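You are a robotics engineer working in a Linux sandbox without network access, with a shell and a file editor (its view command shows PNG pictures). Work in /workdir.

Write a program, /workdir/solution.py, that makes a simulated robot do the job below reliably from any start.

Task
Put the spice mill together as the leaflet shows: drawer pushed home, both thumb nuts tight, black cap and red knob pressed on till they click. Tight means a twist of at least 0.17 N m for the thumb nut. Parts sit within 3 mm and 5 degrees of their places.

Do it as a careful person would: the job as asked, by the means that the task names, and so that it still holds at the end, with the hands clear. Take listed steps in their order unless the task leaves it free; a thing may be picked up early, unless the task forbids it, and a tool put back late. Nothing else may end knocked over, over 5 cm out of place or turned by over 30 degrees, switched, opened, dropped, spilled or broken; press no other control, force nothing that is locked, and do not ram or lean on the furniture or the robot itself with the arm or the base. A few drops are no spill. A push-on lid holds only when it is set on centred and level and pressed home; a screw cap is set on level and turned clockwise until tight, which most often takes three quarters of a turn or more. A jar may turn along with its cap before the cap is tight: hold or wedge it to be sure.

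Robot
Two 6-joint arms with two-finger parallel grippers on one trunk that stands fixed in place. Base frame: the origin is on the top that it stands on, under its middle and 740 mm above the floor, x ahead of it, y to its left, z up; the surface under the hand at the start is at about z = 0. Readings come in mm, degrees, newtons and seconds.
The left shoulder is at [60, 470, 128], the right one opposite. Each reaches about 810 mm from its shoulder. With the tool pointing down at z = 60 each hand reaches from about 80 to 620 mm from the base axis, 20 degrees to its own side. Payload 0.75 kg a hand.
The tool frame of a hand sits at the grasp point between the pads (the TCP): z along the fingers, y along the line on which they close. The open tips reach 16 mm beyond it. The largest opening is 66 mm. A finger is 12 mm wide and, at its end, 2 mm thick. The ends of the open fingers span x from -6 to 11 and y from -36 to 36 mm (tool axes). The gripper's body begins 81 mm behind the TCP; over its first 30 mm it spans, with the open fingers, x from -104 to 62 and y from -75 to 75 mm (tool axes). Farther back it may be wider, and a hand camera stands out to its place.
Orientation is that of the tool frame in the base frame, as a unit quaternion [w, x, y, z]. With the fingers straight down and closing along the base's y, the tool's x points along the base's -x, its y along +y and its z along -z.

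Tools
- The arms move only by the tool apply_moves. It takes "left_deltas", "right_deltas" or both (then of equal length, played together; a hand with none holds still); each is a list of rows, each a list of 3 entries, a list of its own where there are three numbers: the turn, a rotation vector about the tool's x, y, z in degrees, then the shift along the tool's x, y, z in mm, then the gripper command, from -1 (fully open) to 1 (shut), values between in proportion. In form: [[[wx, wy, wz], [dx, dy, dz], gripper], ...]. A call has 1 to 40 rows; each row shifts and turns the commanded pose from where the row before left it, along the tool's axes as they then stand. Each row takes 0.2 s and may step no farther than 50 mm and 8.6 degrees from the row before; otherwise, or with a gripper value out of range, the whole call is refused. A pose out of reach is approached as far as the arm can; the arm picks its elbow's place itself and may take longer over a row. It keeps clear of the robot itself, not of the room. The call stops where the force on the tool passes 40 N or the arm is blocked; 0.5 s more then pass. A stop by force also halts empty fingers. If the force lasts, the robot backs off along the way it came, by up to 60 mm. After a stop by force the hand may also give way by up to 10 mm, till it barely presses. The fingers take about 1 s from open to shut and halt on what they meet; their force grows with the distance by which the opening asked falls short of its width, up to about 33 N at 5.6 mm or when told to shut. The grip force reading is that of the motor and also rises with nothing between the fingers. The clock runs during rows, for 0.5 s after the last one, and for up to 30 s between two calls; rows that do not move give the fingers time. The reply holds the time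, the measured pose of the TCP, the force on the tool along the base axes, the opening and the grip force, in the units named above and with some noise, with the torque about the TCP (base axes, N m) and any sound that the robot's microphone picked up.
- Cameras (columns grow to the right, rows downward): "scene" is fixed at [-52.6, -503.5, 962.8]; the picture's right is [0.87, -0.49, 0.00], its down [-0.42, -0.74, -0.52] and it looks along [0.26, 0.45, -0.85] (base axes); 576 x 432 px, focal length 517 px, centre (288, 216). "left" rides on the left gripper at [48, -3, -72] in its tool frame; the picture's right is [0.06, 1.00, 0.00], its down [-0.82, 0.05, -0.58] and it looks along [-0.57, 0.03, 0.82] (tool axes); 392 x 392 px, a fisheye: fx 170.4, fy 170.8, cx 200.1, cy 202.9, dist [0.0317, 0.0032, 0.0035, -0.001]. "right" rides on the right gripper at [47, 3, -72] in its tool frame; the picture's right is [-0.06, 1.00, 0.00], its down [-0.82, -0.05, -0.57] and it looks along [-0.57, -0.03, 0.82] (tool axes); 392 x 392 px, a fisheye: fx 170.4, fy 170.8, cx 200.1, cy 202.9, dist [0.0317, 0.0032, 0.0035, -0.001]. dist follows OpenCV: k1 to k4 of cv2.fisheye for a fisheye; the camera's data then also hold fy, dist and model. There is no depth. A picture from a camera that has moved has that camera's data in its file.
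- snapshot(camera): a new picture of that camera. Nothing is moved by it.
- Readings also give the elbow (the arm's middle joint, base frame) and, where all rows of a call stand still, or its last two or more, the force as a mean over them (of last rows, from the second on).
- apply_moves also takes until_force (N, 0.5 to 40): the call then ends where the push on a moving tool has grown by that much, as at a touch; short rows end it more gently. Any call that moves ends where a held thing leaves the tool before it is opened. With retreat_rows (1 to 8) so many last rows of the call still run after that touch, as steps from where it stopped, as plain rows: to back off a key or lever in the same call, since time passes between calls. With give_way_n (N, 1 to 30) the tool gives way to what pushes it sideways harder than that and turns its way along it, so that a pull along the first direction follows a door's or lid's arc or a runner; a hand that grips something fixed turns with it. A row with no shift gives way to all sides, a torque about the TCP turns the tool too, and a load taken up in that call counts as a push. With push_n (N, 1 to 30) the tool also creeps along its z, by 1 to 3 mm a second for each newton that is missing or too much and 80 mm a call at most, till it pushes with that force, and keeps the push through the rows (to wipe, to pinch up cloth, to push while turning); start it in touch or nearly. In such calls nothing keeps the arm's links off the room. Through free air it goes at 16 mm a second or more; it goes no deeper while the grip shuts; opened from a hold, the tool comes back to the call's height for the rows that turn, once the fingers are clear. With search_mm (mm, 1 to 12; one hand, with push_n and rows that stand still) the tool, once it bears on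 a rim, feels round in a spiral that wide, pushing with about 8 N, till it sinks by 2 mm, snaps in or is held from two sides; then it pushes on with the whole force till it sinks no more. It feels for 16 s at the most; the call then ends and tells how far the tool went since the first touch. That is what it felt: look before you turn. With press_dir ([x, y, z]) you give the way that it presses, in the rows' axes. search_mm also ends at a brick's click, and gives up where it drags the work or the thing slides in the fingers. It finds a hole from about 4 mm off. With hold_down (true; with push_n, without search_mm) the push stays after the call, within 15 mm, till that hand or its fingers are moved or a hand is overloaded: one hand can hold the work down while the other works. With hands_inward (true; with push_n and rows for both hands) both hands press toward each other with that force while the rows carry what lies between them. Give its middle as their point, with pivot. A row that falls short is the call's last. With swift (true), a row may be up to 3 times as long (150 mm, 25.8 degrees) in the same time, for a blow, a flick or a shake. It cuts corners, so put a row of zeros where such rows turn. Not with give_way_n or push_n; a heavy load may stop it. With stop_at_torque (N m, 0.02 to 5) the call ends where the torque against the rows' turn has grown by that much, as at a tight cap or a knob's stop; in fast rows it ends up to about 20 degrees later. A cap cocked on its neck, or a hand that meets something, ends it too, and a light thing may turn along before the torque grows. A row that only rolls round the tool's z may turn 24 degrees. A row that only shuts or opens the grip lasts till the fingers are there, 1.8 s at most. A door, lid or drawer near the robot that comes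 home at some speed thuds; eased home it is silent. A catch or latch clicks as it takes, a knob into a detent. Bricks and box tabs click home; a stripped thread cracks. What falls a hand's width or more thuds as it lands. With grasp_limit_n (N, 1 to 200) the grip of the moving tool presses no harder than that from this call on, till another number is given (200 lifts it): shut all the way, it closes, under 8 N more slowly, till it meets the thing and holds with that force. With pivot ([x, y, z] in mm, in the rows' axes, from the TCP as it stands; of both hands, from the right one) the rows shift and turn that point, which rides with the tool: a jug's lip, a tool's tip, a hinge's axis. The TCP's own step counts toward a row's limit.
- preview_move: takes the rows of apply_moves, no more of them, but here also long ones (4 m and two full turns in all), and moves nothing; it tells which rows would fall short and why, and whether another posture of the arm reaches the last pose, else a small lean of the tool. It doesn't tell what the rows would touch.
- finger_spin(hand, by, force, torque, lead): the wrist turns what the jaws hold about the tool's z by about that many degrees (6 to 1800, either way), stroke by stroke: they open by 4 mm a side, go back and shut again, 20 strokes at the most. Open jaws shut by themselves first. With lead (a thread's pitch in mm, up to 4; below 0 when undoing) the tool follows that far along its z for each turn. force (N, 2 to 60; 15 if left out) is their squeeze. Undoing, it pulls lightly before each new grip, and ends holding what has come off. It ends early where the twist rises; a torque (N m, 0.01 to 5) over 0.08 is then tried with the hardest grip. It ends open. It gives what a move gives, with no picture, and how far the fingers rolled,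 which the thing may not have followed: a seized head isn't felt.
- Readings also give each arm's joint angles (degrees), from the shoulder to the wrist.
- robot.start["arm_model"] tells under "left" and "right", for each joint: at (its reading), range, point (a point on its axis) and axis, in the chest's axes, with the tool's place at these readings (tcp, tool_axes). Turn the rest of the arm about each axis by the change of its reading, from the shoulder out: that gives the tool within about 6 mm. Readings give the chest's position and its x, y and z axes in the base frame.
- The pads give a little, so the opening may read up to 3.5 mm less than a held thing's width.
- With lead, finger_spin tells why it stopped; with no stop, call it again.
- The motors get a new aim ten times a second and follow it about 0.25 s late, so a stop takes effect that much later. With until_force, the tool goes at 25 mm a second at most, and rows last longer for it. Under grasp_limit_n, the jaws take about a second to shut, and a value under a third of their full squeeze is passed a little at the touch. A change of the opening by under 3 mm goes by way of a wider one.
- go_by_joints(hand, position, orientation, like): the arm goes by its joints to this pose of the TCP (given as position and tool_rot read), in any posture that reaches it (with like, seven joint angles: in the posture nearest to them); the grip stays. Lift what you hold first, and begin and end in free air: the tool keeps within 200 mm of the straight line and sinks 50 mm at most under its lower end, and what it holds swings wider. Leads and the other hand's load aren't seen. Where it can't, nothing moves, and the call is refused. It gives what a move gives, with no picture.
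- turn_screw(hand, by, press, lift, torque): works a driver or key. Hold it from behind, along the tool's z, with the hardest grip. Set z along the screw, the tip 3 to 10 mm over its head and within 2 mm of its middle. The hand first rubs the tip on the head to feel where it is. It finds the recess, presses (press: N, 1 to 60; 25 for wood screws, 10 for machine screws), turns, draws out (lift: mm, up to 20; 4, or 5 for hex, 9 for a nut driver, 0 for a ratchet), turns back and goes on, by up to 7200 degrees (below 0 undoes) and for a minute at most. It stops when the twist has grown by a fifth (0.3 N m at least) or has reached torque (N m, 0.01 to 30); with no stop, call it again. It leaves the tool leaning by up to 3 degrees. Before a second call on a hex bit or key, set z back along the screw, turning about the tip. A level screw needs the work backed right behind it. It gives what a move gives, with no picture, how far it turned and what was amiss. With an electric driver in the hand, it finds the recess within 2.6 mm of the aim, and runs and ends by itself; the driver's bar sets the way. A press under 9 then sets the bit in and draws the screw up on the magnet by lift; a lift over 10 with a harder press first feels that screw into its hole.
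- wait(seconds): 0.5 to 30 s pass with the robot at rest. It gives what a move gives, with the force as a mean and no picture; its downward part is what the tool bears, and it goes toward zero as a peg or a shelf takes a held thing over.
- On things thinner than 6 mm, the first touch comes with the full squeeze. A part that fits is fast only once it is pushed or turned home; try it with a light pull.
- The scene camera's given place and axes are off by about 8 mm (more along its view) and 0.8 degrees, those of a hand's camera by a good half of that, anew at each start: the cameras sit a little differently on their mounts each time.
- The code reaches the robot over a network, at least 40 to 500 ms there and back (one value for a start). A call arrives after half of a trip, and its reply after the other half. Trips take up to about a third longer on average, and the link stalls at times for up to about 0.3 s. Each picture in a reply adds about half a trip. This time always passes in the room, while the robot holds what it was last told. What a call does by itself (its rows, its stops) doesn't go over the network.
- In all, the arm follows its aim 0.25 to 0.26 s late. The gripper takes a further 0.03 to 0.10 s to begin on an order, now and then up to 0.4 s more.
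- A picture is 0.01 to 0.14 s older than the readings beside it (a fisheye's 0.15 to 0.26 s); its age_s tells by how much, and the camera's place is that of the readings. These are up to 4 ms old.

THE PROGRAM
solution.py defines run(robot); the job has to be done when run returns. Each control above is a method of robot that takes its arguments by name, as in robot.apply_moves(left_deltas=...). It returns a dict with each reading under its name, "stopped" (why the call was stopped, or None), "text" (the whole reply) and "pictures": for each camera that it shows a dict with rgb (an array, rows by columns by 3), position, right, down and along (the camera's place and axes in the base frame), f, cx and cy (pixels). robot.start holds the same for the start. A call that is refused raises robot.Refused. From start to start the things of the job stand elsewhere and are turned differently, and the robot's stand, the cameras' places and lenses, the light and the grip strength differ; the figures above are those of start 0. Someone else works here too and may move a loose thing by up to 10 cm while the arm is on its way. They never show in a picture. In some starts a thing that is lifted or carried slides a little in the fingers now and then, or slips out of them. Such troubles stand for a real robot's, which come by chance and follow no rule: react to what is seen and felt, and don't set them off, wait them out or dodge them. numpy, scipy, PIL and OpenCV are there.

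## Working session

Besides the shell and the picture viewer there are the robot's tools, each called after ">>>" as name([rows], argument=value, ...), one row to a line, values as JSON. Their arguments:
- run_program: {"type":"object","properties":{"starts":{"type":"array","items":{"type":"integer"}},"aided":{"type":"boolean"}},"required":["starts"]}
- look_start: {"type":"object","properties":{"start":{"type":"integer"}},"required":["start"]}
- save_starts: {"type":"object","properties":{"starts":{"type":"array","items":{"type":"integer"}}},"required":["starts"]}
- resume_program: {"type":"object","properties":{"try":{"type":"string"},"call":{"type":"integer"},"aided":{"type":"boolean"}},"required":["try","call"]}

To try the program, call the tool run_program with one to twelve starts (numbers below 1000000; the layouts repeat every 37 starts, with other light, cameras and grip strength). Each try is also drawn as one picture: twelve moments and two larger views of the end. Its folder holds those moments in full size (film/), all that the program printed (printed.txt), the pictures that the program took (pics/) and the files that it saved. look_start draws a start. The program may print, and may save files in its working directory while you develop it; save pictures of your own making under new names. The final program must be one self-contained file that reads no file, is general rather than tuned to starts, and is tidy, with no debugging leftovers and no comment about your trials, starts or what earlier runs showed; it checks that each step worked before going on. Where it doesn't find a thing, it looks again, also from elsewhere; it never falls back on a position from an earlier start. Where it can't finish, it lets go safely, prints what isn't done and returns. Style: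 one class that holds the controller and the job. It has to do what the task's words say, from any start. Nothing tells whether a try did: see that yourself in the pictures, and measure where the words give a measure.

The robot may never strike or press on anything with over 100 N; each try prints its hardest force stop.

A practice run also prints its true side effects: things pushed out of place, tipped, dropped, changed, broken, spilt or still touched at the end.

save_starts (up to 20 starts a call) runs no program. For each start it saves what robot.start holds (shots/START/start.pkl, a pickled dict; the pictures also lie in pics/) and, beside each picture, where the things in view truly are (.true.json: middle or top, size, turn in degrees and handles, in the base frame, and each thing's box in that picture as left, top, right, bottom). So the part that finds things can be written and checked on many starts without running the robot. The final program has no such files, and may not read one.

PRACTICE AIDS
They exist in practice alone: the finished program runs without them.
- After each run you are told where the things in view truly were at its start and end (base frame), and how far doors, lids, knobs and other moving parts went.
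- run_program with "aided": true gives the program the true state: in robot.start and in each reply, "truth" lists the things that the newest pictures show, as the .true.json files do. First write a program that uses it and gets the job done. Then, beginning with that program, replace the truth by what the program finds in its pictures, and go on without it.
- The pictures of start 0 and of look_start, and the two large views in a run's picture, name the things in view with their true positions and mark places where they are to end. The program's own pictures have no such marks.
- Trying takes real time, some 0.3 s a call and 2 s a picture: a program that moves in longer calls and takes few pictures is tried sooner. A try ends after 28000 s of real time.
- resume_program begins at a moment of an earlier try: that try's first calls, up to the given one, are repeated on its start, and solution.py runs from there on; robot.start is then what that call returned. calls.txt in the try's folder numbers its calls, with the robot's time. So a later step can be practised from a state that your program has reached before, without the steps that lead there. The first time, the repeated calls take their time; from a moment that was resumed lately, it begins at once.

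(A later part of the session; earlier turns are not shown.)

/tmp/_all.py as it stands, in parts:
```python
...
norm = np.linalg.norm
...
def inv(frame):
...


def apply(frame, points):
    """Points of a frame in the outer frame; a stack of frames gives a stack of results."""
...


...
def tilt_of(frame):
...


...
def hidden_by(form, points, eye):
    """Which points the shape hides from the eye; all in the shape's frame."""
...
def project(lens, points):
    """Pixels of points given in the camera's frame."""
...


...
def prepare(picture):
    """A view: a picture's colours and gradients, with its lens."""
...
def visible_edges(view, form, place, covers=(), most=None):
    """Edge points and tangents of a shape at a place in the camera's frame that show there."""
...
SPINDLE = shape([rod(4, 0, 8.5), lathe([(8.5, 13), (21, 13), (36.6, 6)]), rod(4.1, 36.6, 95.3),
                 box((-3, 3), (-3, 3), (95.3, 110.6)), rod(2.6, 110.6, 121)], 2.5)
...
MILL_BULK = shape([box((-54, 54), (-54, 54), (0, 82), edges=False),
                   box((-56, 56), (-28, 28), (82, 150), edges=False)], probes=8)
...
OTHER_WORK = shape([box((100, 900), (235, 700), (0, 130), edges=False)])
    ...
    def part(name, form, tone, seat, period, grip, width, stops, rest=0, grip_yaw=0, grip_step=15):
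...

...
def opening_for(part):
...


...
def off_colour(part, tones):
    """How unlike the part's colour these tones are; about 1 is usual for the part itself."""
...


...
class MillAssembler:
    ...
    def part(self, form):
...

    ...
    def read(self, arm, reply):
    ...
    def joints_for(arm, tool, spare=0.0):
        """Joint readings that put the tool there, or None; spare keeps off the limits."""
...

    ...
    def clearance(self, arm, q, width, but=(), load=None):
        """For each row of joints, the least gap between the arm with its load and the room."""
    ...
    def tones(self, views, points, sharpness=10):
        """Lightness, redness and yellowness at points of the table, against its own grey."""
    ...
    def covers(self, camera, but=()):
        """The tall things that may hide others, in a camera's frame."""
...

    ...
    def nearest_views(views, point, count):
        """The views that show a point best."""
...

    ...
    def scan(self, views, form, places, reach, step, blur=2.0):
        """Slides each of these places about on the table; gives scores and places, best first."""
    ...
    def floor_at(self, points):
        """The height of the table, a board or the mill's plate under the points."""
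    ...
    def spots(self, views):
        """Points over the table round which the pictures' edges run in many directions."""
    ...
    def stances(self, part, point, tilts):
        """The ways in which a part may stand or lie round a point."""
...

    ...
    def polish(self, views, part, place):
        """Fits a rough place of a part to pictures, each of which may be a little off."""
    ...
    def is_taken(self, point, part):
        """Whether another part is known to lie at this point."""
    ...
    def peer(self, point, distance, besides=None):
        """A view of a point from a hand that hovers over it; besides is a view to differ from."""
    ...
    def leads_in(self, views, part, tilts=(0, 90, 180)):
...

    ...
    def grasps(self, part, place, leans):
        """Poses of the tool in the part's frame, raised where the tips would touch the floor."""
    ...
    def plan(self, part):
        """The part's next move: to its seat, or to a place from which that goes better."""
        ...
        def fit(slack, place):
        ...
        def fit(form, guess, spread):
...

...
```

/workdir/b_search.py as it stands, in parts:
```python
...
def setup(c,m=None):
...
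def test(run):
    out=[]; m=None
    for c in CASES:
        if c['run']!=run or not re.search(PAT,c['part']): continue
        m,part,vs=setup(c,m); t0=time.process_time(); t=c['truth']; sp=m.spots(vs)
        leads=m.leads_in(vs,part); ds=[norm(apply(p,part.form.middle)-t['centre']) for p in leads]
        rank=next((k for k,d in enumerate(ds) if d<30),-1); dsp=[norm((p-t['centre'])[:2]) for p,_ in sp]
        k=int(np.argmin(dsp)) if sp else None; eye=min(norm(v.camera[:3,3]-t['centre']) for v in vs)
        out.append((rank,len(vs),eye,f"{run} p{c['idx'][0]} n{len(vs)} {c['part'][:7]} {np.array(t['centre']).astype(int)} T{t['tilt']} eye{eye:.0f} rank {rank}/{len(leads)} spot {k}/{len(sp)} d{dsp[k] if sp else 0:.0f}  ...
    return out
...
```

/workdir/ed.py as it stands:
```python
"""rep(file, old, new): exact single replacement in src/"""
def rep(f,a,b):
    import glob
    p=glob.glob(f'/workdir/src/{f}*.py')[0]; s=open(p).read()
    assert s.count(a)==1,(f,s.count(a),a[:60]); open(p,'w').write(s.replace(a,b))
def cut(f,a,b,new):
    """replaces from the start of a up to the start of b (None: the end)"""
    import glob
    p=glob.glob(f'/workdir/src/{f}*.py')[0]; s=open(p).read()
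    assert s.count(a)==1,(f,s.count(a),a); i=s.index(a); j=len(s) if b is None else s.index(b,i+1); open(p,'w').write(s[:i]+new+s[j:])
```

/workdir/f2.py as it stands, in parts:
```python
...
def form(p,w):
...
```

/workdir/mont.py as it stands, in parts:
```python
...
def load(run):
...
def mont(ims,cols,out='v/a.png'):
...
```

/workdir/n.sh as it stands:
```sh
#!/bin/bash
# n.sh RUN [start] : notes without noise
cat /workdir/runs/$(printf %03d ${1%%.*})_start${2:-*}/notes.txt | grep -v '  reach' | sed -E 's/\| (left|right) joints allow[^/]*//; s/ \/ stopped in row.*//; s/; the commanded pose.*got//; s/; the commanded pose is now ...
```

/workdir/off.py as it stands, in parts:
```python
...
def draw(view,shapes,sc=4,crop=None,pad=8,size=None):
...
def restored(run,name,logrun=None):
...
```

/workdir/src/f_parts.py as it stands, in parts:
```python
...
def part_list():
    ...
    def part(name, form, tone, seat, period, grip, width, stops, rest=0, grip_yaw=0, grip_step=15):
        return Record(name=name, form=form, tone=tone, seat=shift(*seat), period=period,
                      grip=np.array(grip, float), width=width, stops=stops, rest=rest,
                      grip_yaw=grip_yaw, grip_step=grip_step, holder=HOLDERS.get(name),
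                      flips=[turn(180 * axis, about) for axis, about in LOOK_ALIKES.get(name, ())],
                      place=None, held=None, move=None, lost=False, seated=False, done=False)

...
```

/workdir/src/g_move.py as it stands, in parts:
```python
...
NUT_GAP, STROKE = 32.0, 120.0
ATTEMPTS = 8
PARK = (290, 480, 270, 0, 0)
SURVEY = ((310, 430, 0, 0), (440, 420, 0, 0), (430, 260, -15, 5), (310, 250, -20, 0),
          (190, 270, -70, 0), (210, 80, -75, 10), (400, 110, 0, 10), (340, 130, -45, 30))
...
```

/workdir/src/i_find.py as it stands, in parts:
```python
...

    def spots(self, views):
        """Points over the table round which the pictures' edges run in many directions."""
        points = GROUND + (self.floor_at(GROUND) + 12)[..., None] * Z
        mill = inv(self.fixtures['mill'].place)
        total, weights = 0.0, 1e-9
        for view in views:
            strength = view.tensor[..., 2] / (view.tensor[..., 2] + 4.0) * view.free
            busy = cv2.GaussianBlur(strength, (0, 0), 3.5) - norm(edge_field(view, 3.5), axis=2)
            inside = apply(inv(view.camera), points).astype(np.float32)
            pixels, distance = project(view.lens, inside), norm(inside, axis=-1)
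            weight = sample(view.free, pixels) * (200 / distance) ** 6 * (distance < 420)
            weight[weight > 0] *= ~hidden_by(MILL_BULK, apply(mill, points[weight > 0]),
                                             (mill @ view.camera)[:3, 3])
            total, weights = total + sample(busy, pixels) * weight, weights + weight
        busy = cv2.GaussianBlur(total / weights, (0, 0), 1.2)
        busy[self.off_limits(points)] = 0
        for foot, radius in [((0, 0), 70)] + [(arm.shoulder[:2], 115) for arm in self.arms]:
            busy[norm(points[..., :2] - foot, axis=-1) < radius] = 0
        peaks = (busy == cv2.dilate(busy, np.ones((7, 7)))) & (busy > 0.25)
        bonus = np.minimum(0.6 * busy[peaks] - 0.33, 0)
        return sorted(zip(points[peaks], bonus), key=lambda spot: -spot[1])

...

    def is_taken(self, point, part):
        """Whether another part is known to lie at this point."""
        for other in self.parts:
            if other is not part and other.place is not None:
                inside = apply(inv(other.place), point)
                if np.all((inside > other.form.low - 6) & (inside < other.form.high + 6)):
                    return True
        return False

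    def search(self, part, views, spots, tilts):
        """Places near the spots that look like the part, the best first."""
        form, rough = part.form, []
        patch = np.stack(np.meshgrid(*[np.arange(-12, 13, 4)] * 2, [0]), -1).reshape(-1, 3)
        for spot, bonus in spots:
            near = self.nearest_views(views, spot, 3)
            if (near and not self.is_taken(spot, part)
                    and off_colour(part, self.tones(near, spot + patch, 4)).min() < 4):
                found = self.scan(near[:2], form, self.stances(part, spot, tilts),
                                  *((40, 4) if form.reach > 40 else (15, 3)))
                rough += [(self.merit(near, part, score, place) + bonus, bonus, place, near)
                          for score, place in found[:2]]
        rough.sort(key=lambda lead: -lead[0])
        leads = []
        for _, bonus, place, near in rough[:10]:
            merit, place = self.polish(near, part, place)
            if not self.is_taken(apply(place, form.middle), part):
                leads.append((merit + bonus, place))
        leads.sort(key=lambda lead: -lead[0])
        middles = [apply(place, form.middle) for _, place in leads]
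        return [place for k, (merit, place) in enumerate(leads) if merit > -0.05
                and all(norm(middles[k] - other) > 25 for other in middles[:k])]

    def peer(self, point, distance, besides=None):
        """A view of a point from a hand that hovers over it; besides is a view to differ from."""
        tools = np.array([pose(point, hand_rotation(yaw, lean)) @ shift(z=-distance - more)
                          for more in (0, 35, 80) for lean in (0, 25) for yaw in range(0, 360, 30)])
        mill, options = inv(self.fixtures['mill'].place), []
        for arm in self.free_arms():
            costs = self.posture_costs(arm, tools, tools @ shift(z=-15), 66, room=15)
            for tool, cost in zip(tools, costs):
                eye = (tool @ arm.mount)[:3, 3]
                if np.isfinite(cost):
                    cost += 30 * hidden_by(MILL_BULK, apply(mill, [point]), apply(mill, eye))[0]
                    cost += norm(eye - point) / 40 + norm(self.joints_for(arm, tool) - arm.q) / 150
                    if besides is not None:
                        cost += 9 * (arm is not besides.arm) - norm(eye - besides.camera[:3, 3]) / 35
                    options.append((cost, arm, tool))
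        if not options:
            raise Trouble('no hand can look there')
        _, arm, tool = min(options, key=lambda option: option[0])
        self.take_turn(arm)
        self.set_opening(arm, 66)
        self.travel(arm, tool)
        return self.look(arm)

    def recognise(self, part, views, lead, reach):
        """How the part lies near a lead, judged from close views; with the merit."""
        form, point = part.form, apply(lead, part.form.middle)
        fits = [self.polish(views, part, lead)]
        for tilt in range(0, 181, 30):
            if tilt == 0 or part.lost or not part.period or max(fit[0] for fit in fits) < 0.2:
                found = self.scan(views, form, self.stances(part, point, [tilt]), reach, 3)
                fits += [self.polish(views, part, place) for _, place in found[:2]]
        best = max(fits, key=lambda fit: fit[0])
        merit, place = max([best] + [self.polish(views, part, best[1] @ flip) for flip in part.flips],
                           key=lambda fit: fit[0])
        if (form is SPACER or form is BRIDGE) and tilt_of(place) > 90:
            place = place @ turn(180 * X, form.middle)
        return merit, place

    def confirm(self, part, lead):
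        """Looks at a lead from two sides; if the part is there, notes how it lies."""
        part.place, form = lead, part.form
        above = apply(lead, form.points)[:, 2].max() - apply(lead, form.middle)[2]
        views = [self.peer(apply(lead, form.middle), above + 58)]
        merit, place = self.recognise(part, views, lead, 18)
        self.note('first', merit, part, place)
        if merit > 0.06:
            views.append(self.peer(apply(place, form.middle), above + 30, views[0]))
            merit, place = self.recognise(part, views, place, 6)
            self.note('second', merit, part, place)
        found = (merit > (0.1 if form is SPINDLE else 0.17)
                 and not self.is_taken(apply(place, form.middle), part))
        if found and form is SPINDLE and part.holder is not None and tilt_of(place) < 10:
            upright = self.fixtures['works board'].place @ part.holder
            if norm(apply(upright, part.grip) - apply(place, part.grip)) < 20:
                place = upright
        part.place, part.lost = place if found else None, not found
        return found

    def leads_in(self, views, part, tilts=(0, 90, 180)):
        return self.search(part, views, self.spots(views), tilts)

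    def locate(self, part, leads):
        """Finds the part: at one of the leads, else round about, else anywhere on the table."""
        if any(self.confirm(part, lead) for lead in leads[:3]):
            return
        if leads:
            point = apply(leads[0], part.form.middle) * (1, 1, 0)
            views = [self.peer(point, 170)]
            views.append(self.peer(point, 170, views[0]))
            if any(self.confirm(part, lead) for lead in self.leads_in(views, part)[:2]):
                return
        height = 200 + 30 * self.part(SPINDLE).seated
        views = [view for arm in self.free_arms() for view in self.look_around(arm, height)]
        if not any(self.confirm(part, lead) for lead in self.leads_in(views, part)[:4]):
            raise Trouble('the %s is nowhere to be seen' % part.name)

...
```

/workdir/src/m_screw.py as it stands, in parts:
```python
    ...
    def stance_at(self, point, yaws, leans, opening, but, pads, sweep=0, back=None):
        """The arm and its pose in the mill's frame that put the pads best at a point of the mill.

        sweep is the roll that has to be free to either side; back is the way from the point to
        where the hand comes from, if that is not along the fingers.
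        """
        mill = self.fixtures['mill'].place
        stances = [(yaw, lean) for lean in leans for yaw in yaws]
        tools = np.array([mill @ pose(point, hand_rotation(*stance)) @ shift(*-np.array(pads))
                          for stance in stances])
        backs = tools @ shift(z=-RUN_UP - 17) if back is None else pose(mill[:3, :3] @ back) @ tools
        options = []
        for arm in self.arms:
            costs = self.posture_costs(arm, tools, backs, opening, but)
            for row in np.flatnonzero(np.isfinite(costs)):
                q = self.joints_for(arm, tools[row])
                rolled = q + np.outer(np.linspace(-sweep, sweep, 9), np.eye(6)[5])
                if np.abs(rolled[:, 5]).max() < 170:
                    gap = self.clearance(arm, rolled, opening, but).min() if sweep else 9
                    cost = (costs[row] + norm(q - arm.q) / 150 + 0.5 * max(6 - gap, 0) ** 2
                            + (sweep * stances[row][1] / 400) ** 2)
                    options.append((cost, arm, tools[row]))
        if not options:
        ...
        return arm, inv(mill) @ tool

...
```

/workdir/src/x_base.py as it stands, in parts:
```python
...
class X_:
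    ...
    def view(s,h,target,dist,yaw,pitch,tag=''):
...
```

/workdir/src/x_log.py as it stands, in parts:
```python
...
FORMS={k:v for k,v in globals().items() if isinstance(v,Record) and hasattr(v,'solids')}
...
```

```bash
cd /workdir && W=150 ./n.sh 37 14 | grep -E "drawer (first|second)|ring burr (second|check|shut|held)" | head -11 | cut -d' ' -f2,4- | sed -E 's/ +/ /g' | cut -c1-110;  W=150 ./n.sh 37 5 | grep -E "nut (first|second)" | head -4 | cut -d' ' -f2,4- | cut -c1-100; python3 t_rec.py drawer 37.14 | head -3; python3 t_rec.py nut 37.5 37.19 37.14| grep -v "T 0"
```

```text
p20 drawer first 0.59 @[138.1 256.4 30.6] t169.3 err[-5. 2. 3.] T10 y180
p21 drawer second 0.75 @[121.4 262.3 27.5] t10.0 err[-22. 8. -0.] T10 y180
p29 ring burr second 0.08 @[ 146. -180.4 12.7] t164.6 err[-313. -476. -0.] T0 y-25
p34 ring burr second 0.01 @[ 379.4 -180. 24.1] t114.9 err[ -80. -476. 11.] T0 y-29
p53 ring burr second 0.57 @[453. 301.4 15.8] t1.2 err[-6. 5. 3.] T0 y-0
p98 drawer first 0.80 @[149.2 36.4 20.2] t1.8 err[-4. 3. 2.] T0 y0
p99 drawer second 0.78 @[149.2 37.1 21.6] t0.4 err[-4. 4. 4.] T0 y1
p111 ring burr check 0.44 @[454. 301.5 13.2] t0.5 err[-5. 6. 0.] T0 y-0
p112 ring burr check 0.42 @[453.1 301.9 12.2] t0.4 err[-6. 6. -1.] T0 y-1
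p113 ring burr check 0.39 @[453.3 301.5 14.1] t0.4 err[-6. 6. 1.] T0 y-1
p113 ring burr shut 37.40 @[453.3 301.5 14.1] t0.4 err[-6. 6. 1.] T0 y-1
p34 thumb nut first 0.22 @[ 432.4 -280.8 6.7] t25.8 err[12. -2. -5.] T90
p35 thumb nut second 0.26 @[ 433.8 -281.9 11.7] t94.0 err[14. -3. -0.] T90
p36 thumb nut first 0.43 @[ 409.9 -337. 5.3] t22.4 err[12. -3. -2.] T0
p37 thumb nut second 0.45 @[ 408.3 -337.9 5.6] t4.4 err[10. -4. -1.] T0
37.14 21 drawer T 10 | 0.75 t10 y180 dz-0 | 0.82 t10 y-0 dz3 | 0.40 t164 y2 dz-6
37.14 99 drawer T 0 | 0.78 t0 y1 dz4 | 0.68 t1 y-179 dz4 | 0.46 t178 y-180 dz4
37.5 35 thumb nut T 90 | 0.25 t94 y0 dz-0 | 0.25 t90 y-0 dz-1
37.5 245 thumb nut T 90 | 0.29 t91 y0 dz-2 | 0.18 t79 y0 dz-2
37.19 39 thumb nut T 180 | 0.46 t177 y-0 dz-0 | 0.33 t3 y0 dz-5
37.19 98 thumb nut T 90 | 0.28 t91 y-0 dz-1 | 0.18 t77 y0 dz-2
37.19 103 thumb nut T 90 | 0.27 t91 y-0 dz-1 | 0.19 t77 y-0 dz-1
37.14 57 thumb nut T 64 | 0.38 t63 y0 dz1 | 0.26 t116 y0 dz3
```

```bash
cd /workdir && cat > z2.py <<'EOF'
"""z2.py FORM RUN.START:idx ... : close crops round a part, with and without outline"""
from off import *
ims=[]; cache={}
for key in sys.argv[2:]:
    run,i=key.split(':'); d=cache.setdefault(run,None) or load(run); cache[run]=d; l=d['log'][int(i)]; v=prepare(l['pic']); form=FORMS[sys.argv[1]]
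    p=min([p for k,p in l['shapes'] if k==sys.argv[1] and p[2,3]>0],key=lambda p:norm(p[:3,3])); c=apply(p,form.middle); u=project(v.lens,c).astype(int); r=int(170*form.reach/norm(c)*1.25)+3; u=u.clip(r,391-r)
    crop=(u[0]-r,u[1]-r,u[0]+r,u[1]+r); ims.append(np.vstack([draw(v,[],crop=crop,size=190),draw(v,[(form,p)],crop=crop,size=190)]))
mont(ims,8)
EOF
python3 z2.py NUT 37.5:34 37.5:35 37.5:228 37.5:229 37.5:230 37.5:233 37.19:98 37.19:103
```

```text
(no output)
```

View /workdir/v/a.png

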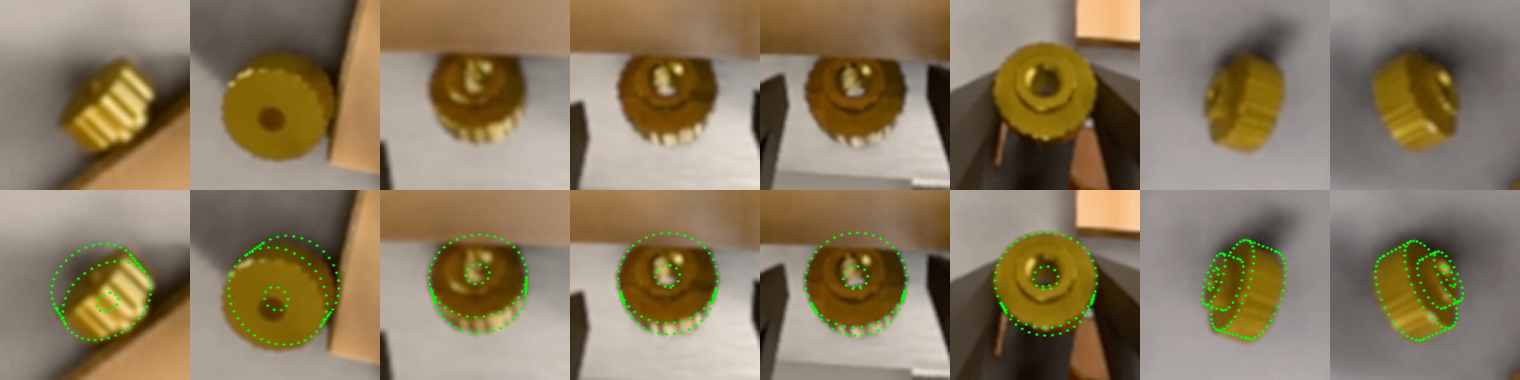

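```bash
cd /workdir && cp -r src src_bak_1800 && cat > /tmp/e.py <<'EOF'
from ed import *
cut('i',"    def is_taken(self, point, part):","    def peer(self",'''    def is_taken(self, point, part):
        """Whether another part is known to have its middle at about this point."""
        return any(norm(apply(other.place, other.form.middle) - point) < 12
                   for other in self.parts if other is not part and other.place is not None)

    def unexplained(self, view, part):
        """A copy of a view in which the edges of the other known things are masked."""
        taken = np.zeros(view.free.shape, np.uint8)
        for thing in list(self.fixtures.values()) + self.parts:
            if thing is not part and thing.place is not None and thing.form is not OTHER_WORK:
                place = inv(view.camera) @ thing.place
                points, along = visible_edges(view, thing.form, place,
                                              self.covers(view.camera, [thing]))
                ends = points[:, None] + thing.form.spacing / 2 * along[:, None] * [[-1], [1]]
                cv2.polylines(taken, project(view.lens, apply(place, ends)).round().astype(np.int32),
                              False, 1, BAND)
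        return Record(**{**vars(view), 'free': view.free * (taken == 0), 'fields': {}})

    def search(self, part, views, spots, tilts):
        """Places near the spots that look like the part, the best first."""
        form, rough = part.form, []
        patch = np.stack(np.meshgrid(*[np.arange(-12, 13, 4)] * 2, [0]), -1).reshape(-1, 3)
        for spot, bonus in spots:
            near = self.nearest_views(views, spot, 3)
            if (near and not self.is_taken(spot, part)
                    and off_colour(part, self.tones(near, spot + patch, 4)).min() < 4 + 5 * (form is SPINDLE)):
                found = self.scan(near[:2], form, self.stances(part, spot, tilts),
                                  *((form.reach // 4 * 4 - 4, 4) if form.reach > 40 else (21, 3)))
                rough += [(self.merit(near, part, score, place) + bonus - 0.05 * rank, bonus, place, near)
                          for rank, (score, place) in enumerate(found[:3])]
        rough.sort(key=lambda lead: -lead[0])
        leads = []
        for _, bonus, place, near in rough[:14]:
            merit, place = self.polish(near, part, place)
            middle = apply(place, form.middle)
            if merit + bonus > -0.05 and not self.is_taken(middle, part):
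                misses = sum(norm((middle - blank)[:2]) < 30 for blank in part.blanks)
                leads.append((merit + bonus - 0.1 * misses, middle, place))
        leads.sort(key=lambda lead: -lead[0])
        return [place for k, (_, middle, place) in enumerate(leads)
                if all(norm(middle - other[1]) > 25 for other in leads[:k])]

''')
rep('i',"""        return self.search(part, views, self.spots(views), tilts)
""","""        views = [self.unexplained(view, part) for view in views]
        return self.search(part, views, self.spots(views), tilts)
""")
rep('i',"""        part.place, part.lost = place if found else None, not found
""","""        part.place, part.lost = place if found else None, not found
        part.blanks = [] if found else part.blanks + [apply(lead, form.middle)]
""")
rep('f',"place=None, held=None, move=None, lost=False, seated=False, done=False)","place=None, held=None, move=None, blanks=[], lost=False, seated=False,\n                      done=False)")
rep('g',"ATTEMPTS = 8\n","ATTEMPTS = 8\nBAND = 6\n")
rep('i',"""        best = max(fits, key=lambda fit: fit[0])
        merit, place = max([best] + [self.polish(views, part, best[1] @ flip) for flip in part.flips],
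                           key=lambda fit: fit[0])
""","""        for flip in part.flips + part.flips[:-1]:
            fits.append(self.polish(views, part, max(fits, key=lambda fit: fit[0])[1] @ flip))
        merit, place = max(fits, key=lambda fit: fit[0])
""")
EOF
PYTHONPATH=. python3 /tmp/e.py && python3 - <<'EOF'
import re
s=open('/workdir/b_search.py').read()
s=s.replace("if c['run']!=run or not re.search(PAT,c['part']): continue","if c['run']!=run or not re.search(PAT,c['part']) or not 0<c['truth']['centre'][2]<60 or c['truth']['centre'][0]<50: continue")
s=s.replace("sp=m.spots(vs)\n","sp=[]\n").replace("Pool(4)","Pool(2)").replace(""" spot {k}/{len(sp)} d{dsp[k] if sp else 0:.0f} b{sp[k][1] if sp else 0:.2f}""","")
open('/workdir/b_search.py','w').write(s)
EOF
cp v/search.txt v/search0.txt; awk '{gsub(/\[|\]/," ")} {for(i=1;i<=NF;i++) if($i~/^T[0-9]/) z=$(i-1); else if ($i~/^eye/) e=substr($i,4); else if ($i=="rank") r=$(i+1)+0} z>0&&z<60&&($3!="n2"||e<330){k=($3=="n2"); n[k]++; f[k]+=(r==0); t[k]+=(r>=0&&r<3)} END{for(k in n) print k,n[k],f[k],t[k]}' v/search0.txt; time python3 b_search.py test
```

```text
0 31 15 16
1 90 68 73
147 cases
local 89 first 74 top3 75
wide 30 first 25 top3 25
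36.0 p561 n2 black c [344  13  23] T87 eye217 rank -1/0 0s
36.1 p402 n2 hopper [414 160  33] T154 eye249 rank -1/0 1s
36.1 p782 n2 crank [338  48  26] T0 eye261 rank -1/3 10s
36.1 p965 n2 black c [ 287 -117    8] T180 eye248 rank -1/0 0s
36.1 p982 n2 black c [297  -1   8] T180 eye243 rank 1/3 1s
36.10 p202 n2 spindle [255  48  18] T106 eye195 rank -1/0 2s
36.3 p335 n2 thumb n [ 361 -161   17] T0 eye225 rank -1/0 0s
36.3 p520 n2 crank [ 401 -177   21] T0 eye325 rank -1/0 4s
36.3 p696 n2 black c [412 -66  13] T81 eye223 rank -1/0 0s
36.3 p702 n16 black c [412 -66  13] T81 eye265 rank -1/0 1s
36.6 p459 n16 red kno [435 -17  15] T69 eye236 rank -1/0 1s
36.6 p562 n2 black c [345  63  23] T89 eye249 rank -1/1 0s
36.6 p568 n16 black c [345  63  23] T89 eye244 rank -1/4 1s
36.9 p87 n2 ring bu [511 -17  17] T16 eye266 rank -1/0 1s
36.9 p91 n16 ring bu [511 -17  17] T16 eye322 rank -1/0 1s
36.9 p326 n2 bridge [426 192  21] T0 eye177 rank -1/0 2s
36.9 p360 n2 thumb n [ 279 -259   17] T0 eye200 rank -1/0 0s
36.9 p387 n2 thumb n [ 92 102   7] T180 eye283 rank -1/2 0s
37.5 p255 n2 thumb n [104 385   7] T0 eye228 rank -1/0 0s
37.5 p257 n16 thumb n [104 385   7] T0 eye319 rank -1/1 1s
real	2m3.049s
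user	3m52.239s
sys	0m2.790s
```

```bash
cd /workdir && cat > b2.py <<'EOF'
from b_search import *
CASES=pickle.load(open('v/search.pkl','rb')); ims=[]
for key in sys.argv[1:]:
    run,p=key.split(':'); c=[c for c in CASES if c['run']==run and c['idx'][0]==int(p)][0]
    m,part,vs=setup(c); vs=[m.unexplained(v,part) for v in vs]; t=c['truth']; sp=m.spots(vs); spot,b=min(sp or [(np.array(t['centre']),9)],key=lambda s:norm((s[0]-t['centre'])[:2]))
    o=f'{key} {part.name} spot d{norm((spot-t["centre"])[:2]):.0f} b{b:.2f}'; spot=spot if norm((spot-t['centre'])[:2])<40 else np.array(t['centre'])
    near=m.nearest_views(vs,spot,3); patch=np.stack(np.meshgrid(*[np.arange(-12, 13, 4)] * 2, [0]), -1).reshape(-1, 3)
    oc=off_colour(part,m.tones(near,spot+patch,4)).min()
    f=m.scan(near[:2],part.form,m.stances(part,spot,(0,90,180)),*((40,4) if part.form.reach>40 else (21,3)))
    o+=f' oc {oc:.1f}'
    for sc,pl in f[:2]:
        me,pp=m.polish(near,part,pl)
        o+=f' | r{sc:.2f} p{me:.2f} t{tilt_of(pp):.0f} d{norm(apply(pp,part.form.middle)-t["centre"]):.0f}'
    print(o)
    for v in near[:2]:
        v.rgb=v.rgb*(0.6+0.4*v.free[...,None]); u=project(v.lens,apply(inv(v.camera),t['centre'])).astype(int).clip(45,345); ims.append(draw(v,[(part.form,inv(v.camera)@f[0][1])],crop=(u[0]-45,u[1]-45,u[0]+45,u[1]+45),size=180))
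mont(ims,8)
EOF
python3 b2.py 36.1:965 36.3:335 36.9:326 36.9:87 36.1:402 36.0:561 36.10:202 36.1:782
```

```text
36.1:965 black cap spot d154 b-0.16 oc 0.1 | r0.25 p0.17 t31 d6 | r0.23 p0.13 t150 d8
36.3:335 thumb nut spot d100 b-0.16 oc 0.5 | r0.34 p0.36 t3 d2 | r0.31 p0.42 t177 d3
36.9:326 bridge spot d2 b-0.16 oc 0.5 | r0.25 p0.01 t70 d14 | r0.25 p-0.10 t90 d18
36.9:87 ring burr spot d19 b-0.16 oc 0.5 | r0.14 p-0.23 t72 d13 | r0.14 p-0.28 t81 d33
36.1:402 hopper spot d217 b-0.13 oc 0.1 | r0.23 p-0.20 t88 d9 | r0.21 p-0.20 t88 d12
36.0:561 black cap spot d133 b-0.11 oc 0.2 | r0.13 p-0.09 t92 d32 | r0.12 p-0.09 t92 d32
36.10:202 spindle spot d23 b-0.14 oc 0.5 | r0.19 p-0.02 t89 d8 | r0.15 p-0.10 t102 d16
36.1:782 crank spot d47 b-0.17 oc 0.1 | r0.19 p-0.38 t73 d33 | r0.16 p-0.38 t80 d16
```

View /workdir/v/a.png

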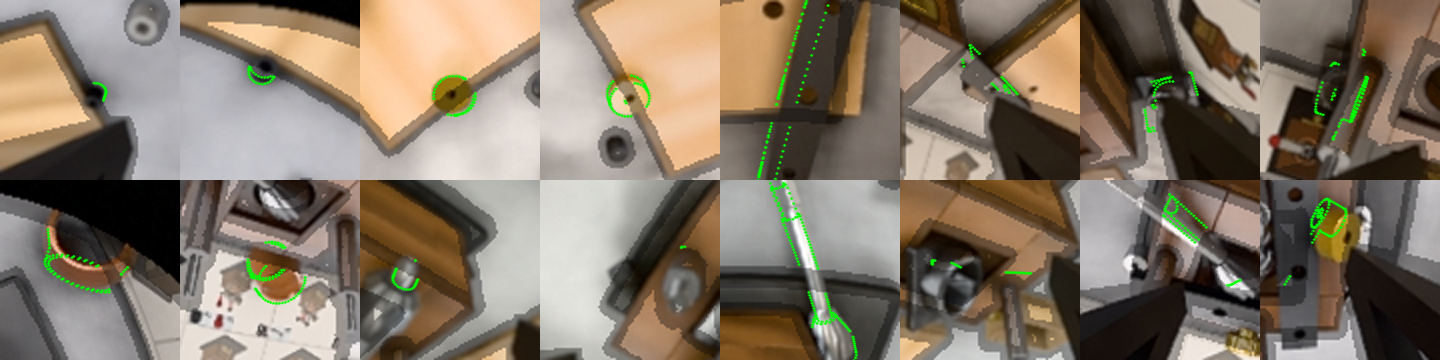

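```bash
cd /workdir && cat > /tmp/e.py <<'EOF'
from ed import *
rep('i',"""        views = [self.unexplained(view, part) for view in views]
        return self.search(part, views, self.spots(views), tilts)
""","""        \"\"\"Places that look like the part: first those that other things do not explain.\"\"\"
        spots = self.spots(views)
        yield from self.search(part, [self.unexplained(view, part) for view in views], spots, tilts)[:most]
        yield from self.search(part, views, spots, tilts)[:most - 1]
""")
rep('i',"def leads_in(self, views, part, tilts=(0, 90, 180)):","def leads_in(self, views, part, most, tilts=(0, 90, 180)):")
rep('i',"self.leads_in(views, part)[:2])","self.leads_in(views, part, 2))")
rep('i',"self.leads_in(views, part)[:4])","self.leads_in(views, part, 3))")
rep('i',"""            near = self.nearest_views(views, spot, 3)
            if (near and""","""            near = self.nearest_views([view for view in views
                                       if not self.behind_mill([spot], view.camera)[0]], spot, 3)
            if (near and""")
rep('i',"""            weight[weight > 0] *= ~hidden_by(MILL_BULK, apply(mill, points[weight > 0]),
                                             (mill @ view.camera)[:3, 3])
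""","""            weight[weight > 0] *= ~self.behind_mill(points[weight > 0], view.camera)
""")
rep('i',"""        mill = inv(self.fixtures['mill'].place)
        total, weights = 0.0, 1e-9
""","""        total, weights = 0.0, 1e-9
""")
rep('i',"""    def spots(self, views):
""","""    def behind_mill(self, points, camera):
        mill = inv(self.fixtures['mill'].place)
        return hidden_by(MILL_BULK, apply(mill, points), (mill @ camera)[:3, 3])

    def spots(self, views):
""")
rep('i',"""        mill, options = inv(self.fixtures['mill'].place), []
""","""        options = []
""")
rep('i',"cost += 30 * hidden_by(MILL_BULK, apply(mill, [point]), apply(mill, eye))[0]","cost += 30 * self.behind_mill([point], tool @ arm.mount)[0]")
EOF
PYTHONPATH=. python3 /tmp/e.py && sed -i 's/leads=m.leads_in(vs,part);/leads=list(m.leads_in(vs,part,2+(len(vs)>2)));/' b_search.py && time python3 b_search.py test
```

```text
147 cases
Still running in the background as job /tmp/bash_jobs.1000/9aa9374f1571 (pid 23253).
```

```bash
sleep 240; cat /tmp/bash_jobs.1000/9aa9374f1571/stdout /tmp/bash_jobs.1000/9aa9374f1571/stderr; ps aux | grep b_search | head -5 | cut -c1-120; free -m | head -2
```

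```text
147 cases
local 89 first 77 top3 80
wide 30 first 26 top3 26
36.0 p475 n2 spacer [341 -64   8] T90 eye248 rank 1/3 2s
36.0 p561 n2 black c [344  13  23] T87 eye217 rank 1/2 1s
36.1 p402 n2 hopper [414 160  33] T154 eye249 rank -1/1 3s
36.1 p782 n2 crank [338  48  26] T0 eye261 rank -1/3 32s
36.1 p982 n2 black c [297  -1   8] T180 eye243 rank -1/3 1s
36.3 p520 n2 crank [ 401 -177   21] T0 eye325 rank -1/3 40s
36.6 p459 n16 red kno [435 -17  15] T69 eye236 rank -1/0 1s
36.6 p562 n2 black c [345  63  23] T89 eye249 rank -1/3 2s
36.6 p568 n16 black c [345  63  23] T89 eye244 rank -1/5 5s
36.9 p87 n2 ring bu [511 -17  17] T16 eye266 rank -1/3 3s
36.9 p91 n16 ring bu [511 -17  17] T16 eye322 rank -1/4 8s
36.9 p326 n2 bridge [426 192  21] T0 eye177 rank 1/3 10s
36.9 p360 n2 thumb n [ 279 -259   17] T0 eye200 rank -1/1 1s
36.9 p387 n2 thumb n [ 92 102   7] T180 eye283 rank -1/3 1s
37.5 p255 n2 thumb n [104 385   7] T0 eye228 rank -1/1 1s
37.5 p257 n16 thumb n [104 385   7] T0 eye319 rank -1/4 3s

real	11m10.025s
user	20m43.002s
sys	0m2.894s
agent    23288  0.0  0.0   4320  2576 ?        S    18:04   0:00 grep b_search
               total        used        free      shared  buff/cache   available
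Mem:            3984         323        3669          13         222        3661
```

```bash
cd /workdir && cat > pl3.py <<'EOF'
"""pl3.py [START:k ...] : plans for the parts given up in run 36"""
from off import *
CASES=sys.argv[1:] or '0:0 6:0 0:4 10:4 6:4 0:10 1:3 10:8 10:2 3:2 6:2 9:2 0:9 1:10'.split()
for c in CASES:
    s,k=c.split(':'); m=restored(f'036_start{s}','d'+k,f'36.{s}'); part=m.parts[int(k)]; m.note=lambda *a:None
    if part.place is None: print(c,'unknown'); continue
    o=f'{c} {part.name} {apply(part.place,part.form.middle).round()} t{tilt_of(part.place):.0f} low{(lambda p:(p[:,2]-m.floor_at(p)).min())(apply(part.place,part.form.points)):.1f}'
    t0=time.process_time()
    try:
        mv=m.plan(part); tool=part.place@mv.grasp; put=mv.goal@mv.grasp
        o+=f" cost {mv.cost:.0f} {mv.arm.name} final {mv.final} w{getattr(mv,'width',0):.0f} lean {180-tilt_of(tool):.0f}/{180-tilt_of(put):.0f} -> {apply(mv.goal,part.form.middle).round()} t{tilt_of(mv.goal):.0f}"
    except Trouble:
        g=m.grasps(part,part.place,[s*(tilt_of(part.place)-k) for s in(1,-1) for k in range(0,46,9)]); tools=part.place@g; o+=' NONE'
        for arm in m.arms:
            ok=[(T,m.joints_for(arm,T,3)) for T in tools if T[2,2]<-.6]; ok=[(T,q) for T,q in ok if q is not None]
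            if ok:
                q=np.array([q for _,q in ok]); a=m.clearance(arm,q,opening_for(part)); b=m.clearance(arm,q,opening_for(part),[part]); o+=f' | {arm.name} {len(ok)} gap {a.max():.1f} without {b.max():.1f}'
    print(o,f'{time.process_time()-t0:.0f}s')
EOF
python3 pl3.py
```

```text
0:0 drawer [445. 335.  33.] t89 low3.3 NONE 1s
6:0 drawer [ 250. -203.   43.] t90 low4.0 NONE 1s
0:4 bridge [354. 170.  10.] t47 low-1.0 NONE | left 12 gap -3.7 without -3.7 0s
10:4 bridge [336. -72.  15.] t72 low-10.3 NONE 0s
6:4 bridge [269.  91.   7.] t72 low-18.0 NONE 0s
0:10 black cap [369.  14.  12.] t75 low-9.9 NONE | left 63 gap -7.2 without -7.2 | right 55 gap -3.6 without -3.6 1s
1:3 hopper [141. 118.  28.] t78 low1.9 NONE | left 71 gap -0.8 without -0.8 | right 1 gap -16.6 without -16.6 1s
10:8 crank [309. -58.  22.] t96 low-4.1 NONE | left 62 gap -11.9 without -11.9 | right 52 gap -11.9 without -11.9 4s
10:2 spindle [ 132. -124.    2.] t93 low-8.3 NONE | left 55 gap -0.9 without -0.9 | right 62 gap -0.9 without -0.9 0s
3:2 spindle [347. 115.  15.] t89 low-7.0 NONE | left 50 gap -3.5 without -3.5 | right 43 gap -12.5 without -12.5 0s
6:2 spindle [241. 154.   4.] t97 low-6.1 NONE | left 64 gap -0.8 without -0.8 | right 12 gap -4.7 without -4.7 0s
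9:2 spindle [130. 146.   3.] t96 low-5.6 NONE | left 60 gap -1.4 without -1.4 0s
0:9 red knob [ 133. -323.   12.] t82 low0.5 cost 17 right final False w0 lean 21/50 -> [ 262. -218.   30.] t23 2s
1:10 black cap [299.  11.   9.] t177 low-9.0 NONE | left 223 gap -2.7 without -2.7 | right 223 gap -2.2 without -2.2 1s
```

```bash
cd /workdir && for s in 0 1 3 9 10; do W=250 ./n.sh 36 $s | grep -B7 "came down" | grep -E "plan|check|close_in|call|came" | awk '/check/{c=$0;next} /plan/{next} /close_in/{l=l" "$5 $6","$7","$8; n++; next} /call/{l=l" STOP";next} /came/{print c; print "    ",l; l=""}' | cut -d' ' -f2,4- | cut -c1-130 | head -4; done
```

```text
p540 red knob check 0.52 @[ 132.4 -322.9 11.9] t82.0 err[ 1. -1. 1.] T81
    [0.14,0.31,11.18]
p542 red knob check 0.53 @[ 132.3 -322.8 12.2] t81.9 err[ 1. -1. 1.] T81
    [-0.470.2,11.06],
p1017 black cap check 0.26 @[299.5 10.8 8.8] t176.9 err[ 2. 12. 1.] T180
    [2.93.85,6.36], STOP [3.55.2,5.96], [4.574.66,5.39],
p1017 black cap check 0.26 @[299.5 10.8 8.8] t176.9 err[ 2. 12. 1.] T180
   
p349 thumb nut check 0.43 @[ 350.2 -150.5 10.3] t52.5 err[-1. 1. -1.] T57
    [0.50.19,5.84], [0.690.36,5.56], [0.560.3,5.54],
p715 crank check 0.21 @[366.1 -97.9 7.1] t81.7 err[ 0. -4. -3.] T90 y7
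    [-1.44-5.8,5.87], [-1.75-5.58,5.73], [-1.38-5.67,5.66],
p274 spindle check 0.26 @[ 132.3 -123.6 1.9] t93.0 err[-2. 0. -7.] T96 y22
    [-2.071.22,4.86], [-2.281.43,4.77], [-2.521.71,4.94],
p453 thumb nut check 0.49 @[ 196.3 -282.9 11.3] t91.9 err[ 2. 2. -1.] T90
    [-31.7-10.49,35.7,]
```

```bash
cd /workdir && wc -l src/*.py && cat mk.sh && cat ed.py
```

```text
    95 src/a_geom.py
   132 src/b_shape.py
    39 src/c_arm.py
   192 src/d_vis.py
    76 src/e_hand.py
   103 src/f_parts.py
   332 src/g_move.py
   207 src/h_survey.py
   241 src/i_find.py
   176 src/j_plan.py
   177 src/k_pick.py
    92 src/l_fit.py
   139 src/m_screw.py
    73 src/n_drawer.py
   162 src/p_job.py
    38 src/x1.py
    35 src/x10.py
    41 src/x2.py
    65 src/x3.py
    33 src/x4.py
    14 src/x5.py
    15 src/x6.py
    16 src/x7.py
     5 src/x8.py
     5 src/x9.py
    57 src/x_base.py
    95 src/x_log.py
  2655 total
#!/bin/bash
# mk.sh TAIL... : concatenates the final pieces and the given dev pieces
cd /workdir/src; cat [a-w]_*.py "$@" > ../solution.py; python3 -m py_compile ../solution.py
"""rep(file, old, new): exact single replacement in src/"""
def rep(f,a,b):
    import glob
    p=glob.glob(f'/workdir/src/{f}*.py')[0]; s=open(p).read()
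    assert s.count(a)==1,(f,s.count(a),a[:60]); open(p,'w').write(s.replace(a,b))
def cut(f,a,b,new):
    """replaces from the start of a up to the start of b (None: the end)"""
    import glob
    p=glob.glob(f'/workdir/src/{f}*.py')[0]; s=open(p).read()
    assert s.count(a)==1,(f,s.count(a),a); i=s.index(a); j=len(s) if b is None else s.index(b,i+1); open(p,'w').write(s[:i]+new+s[j:])
```

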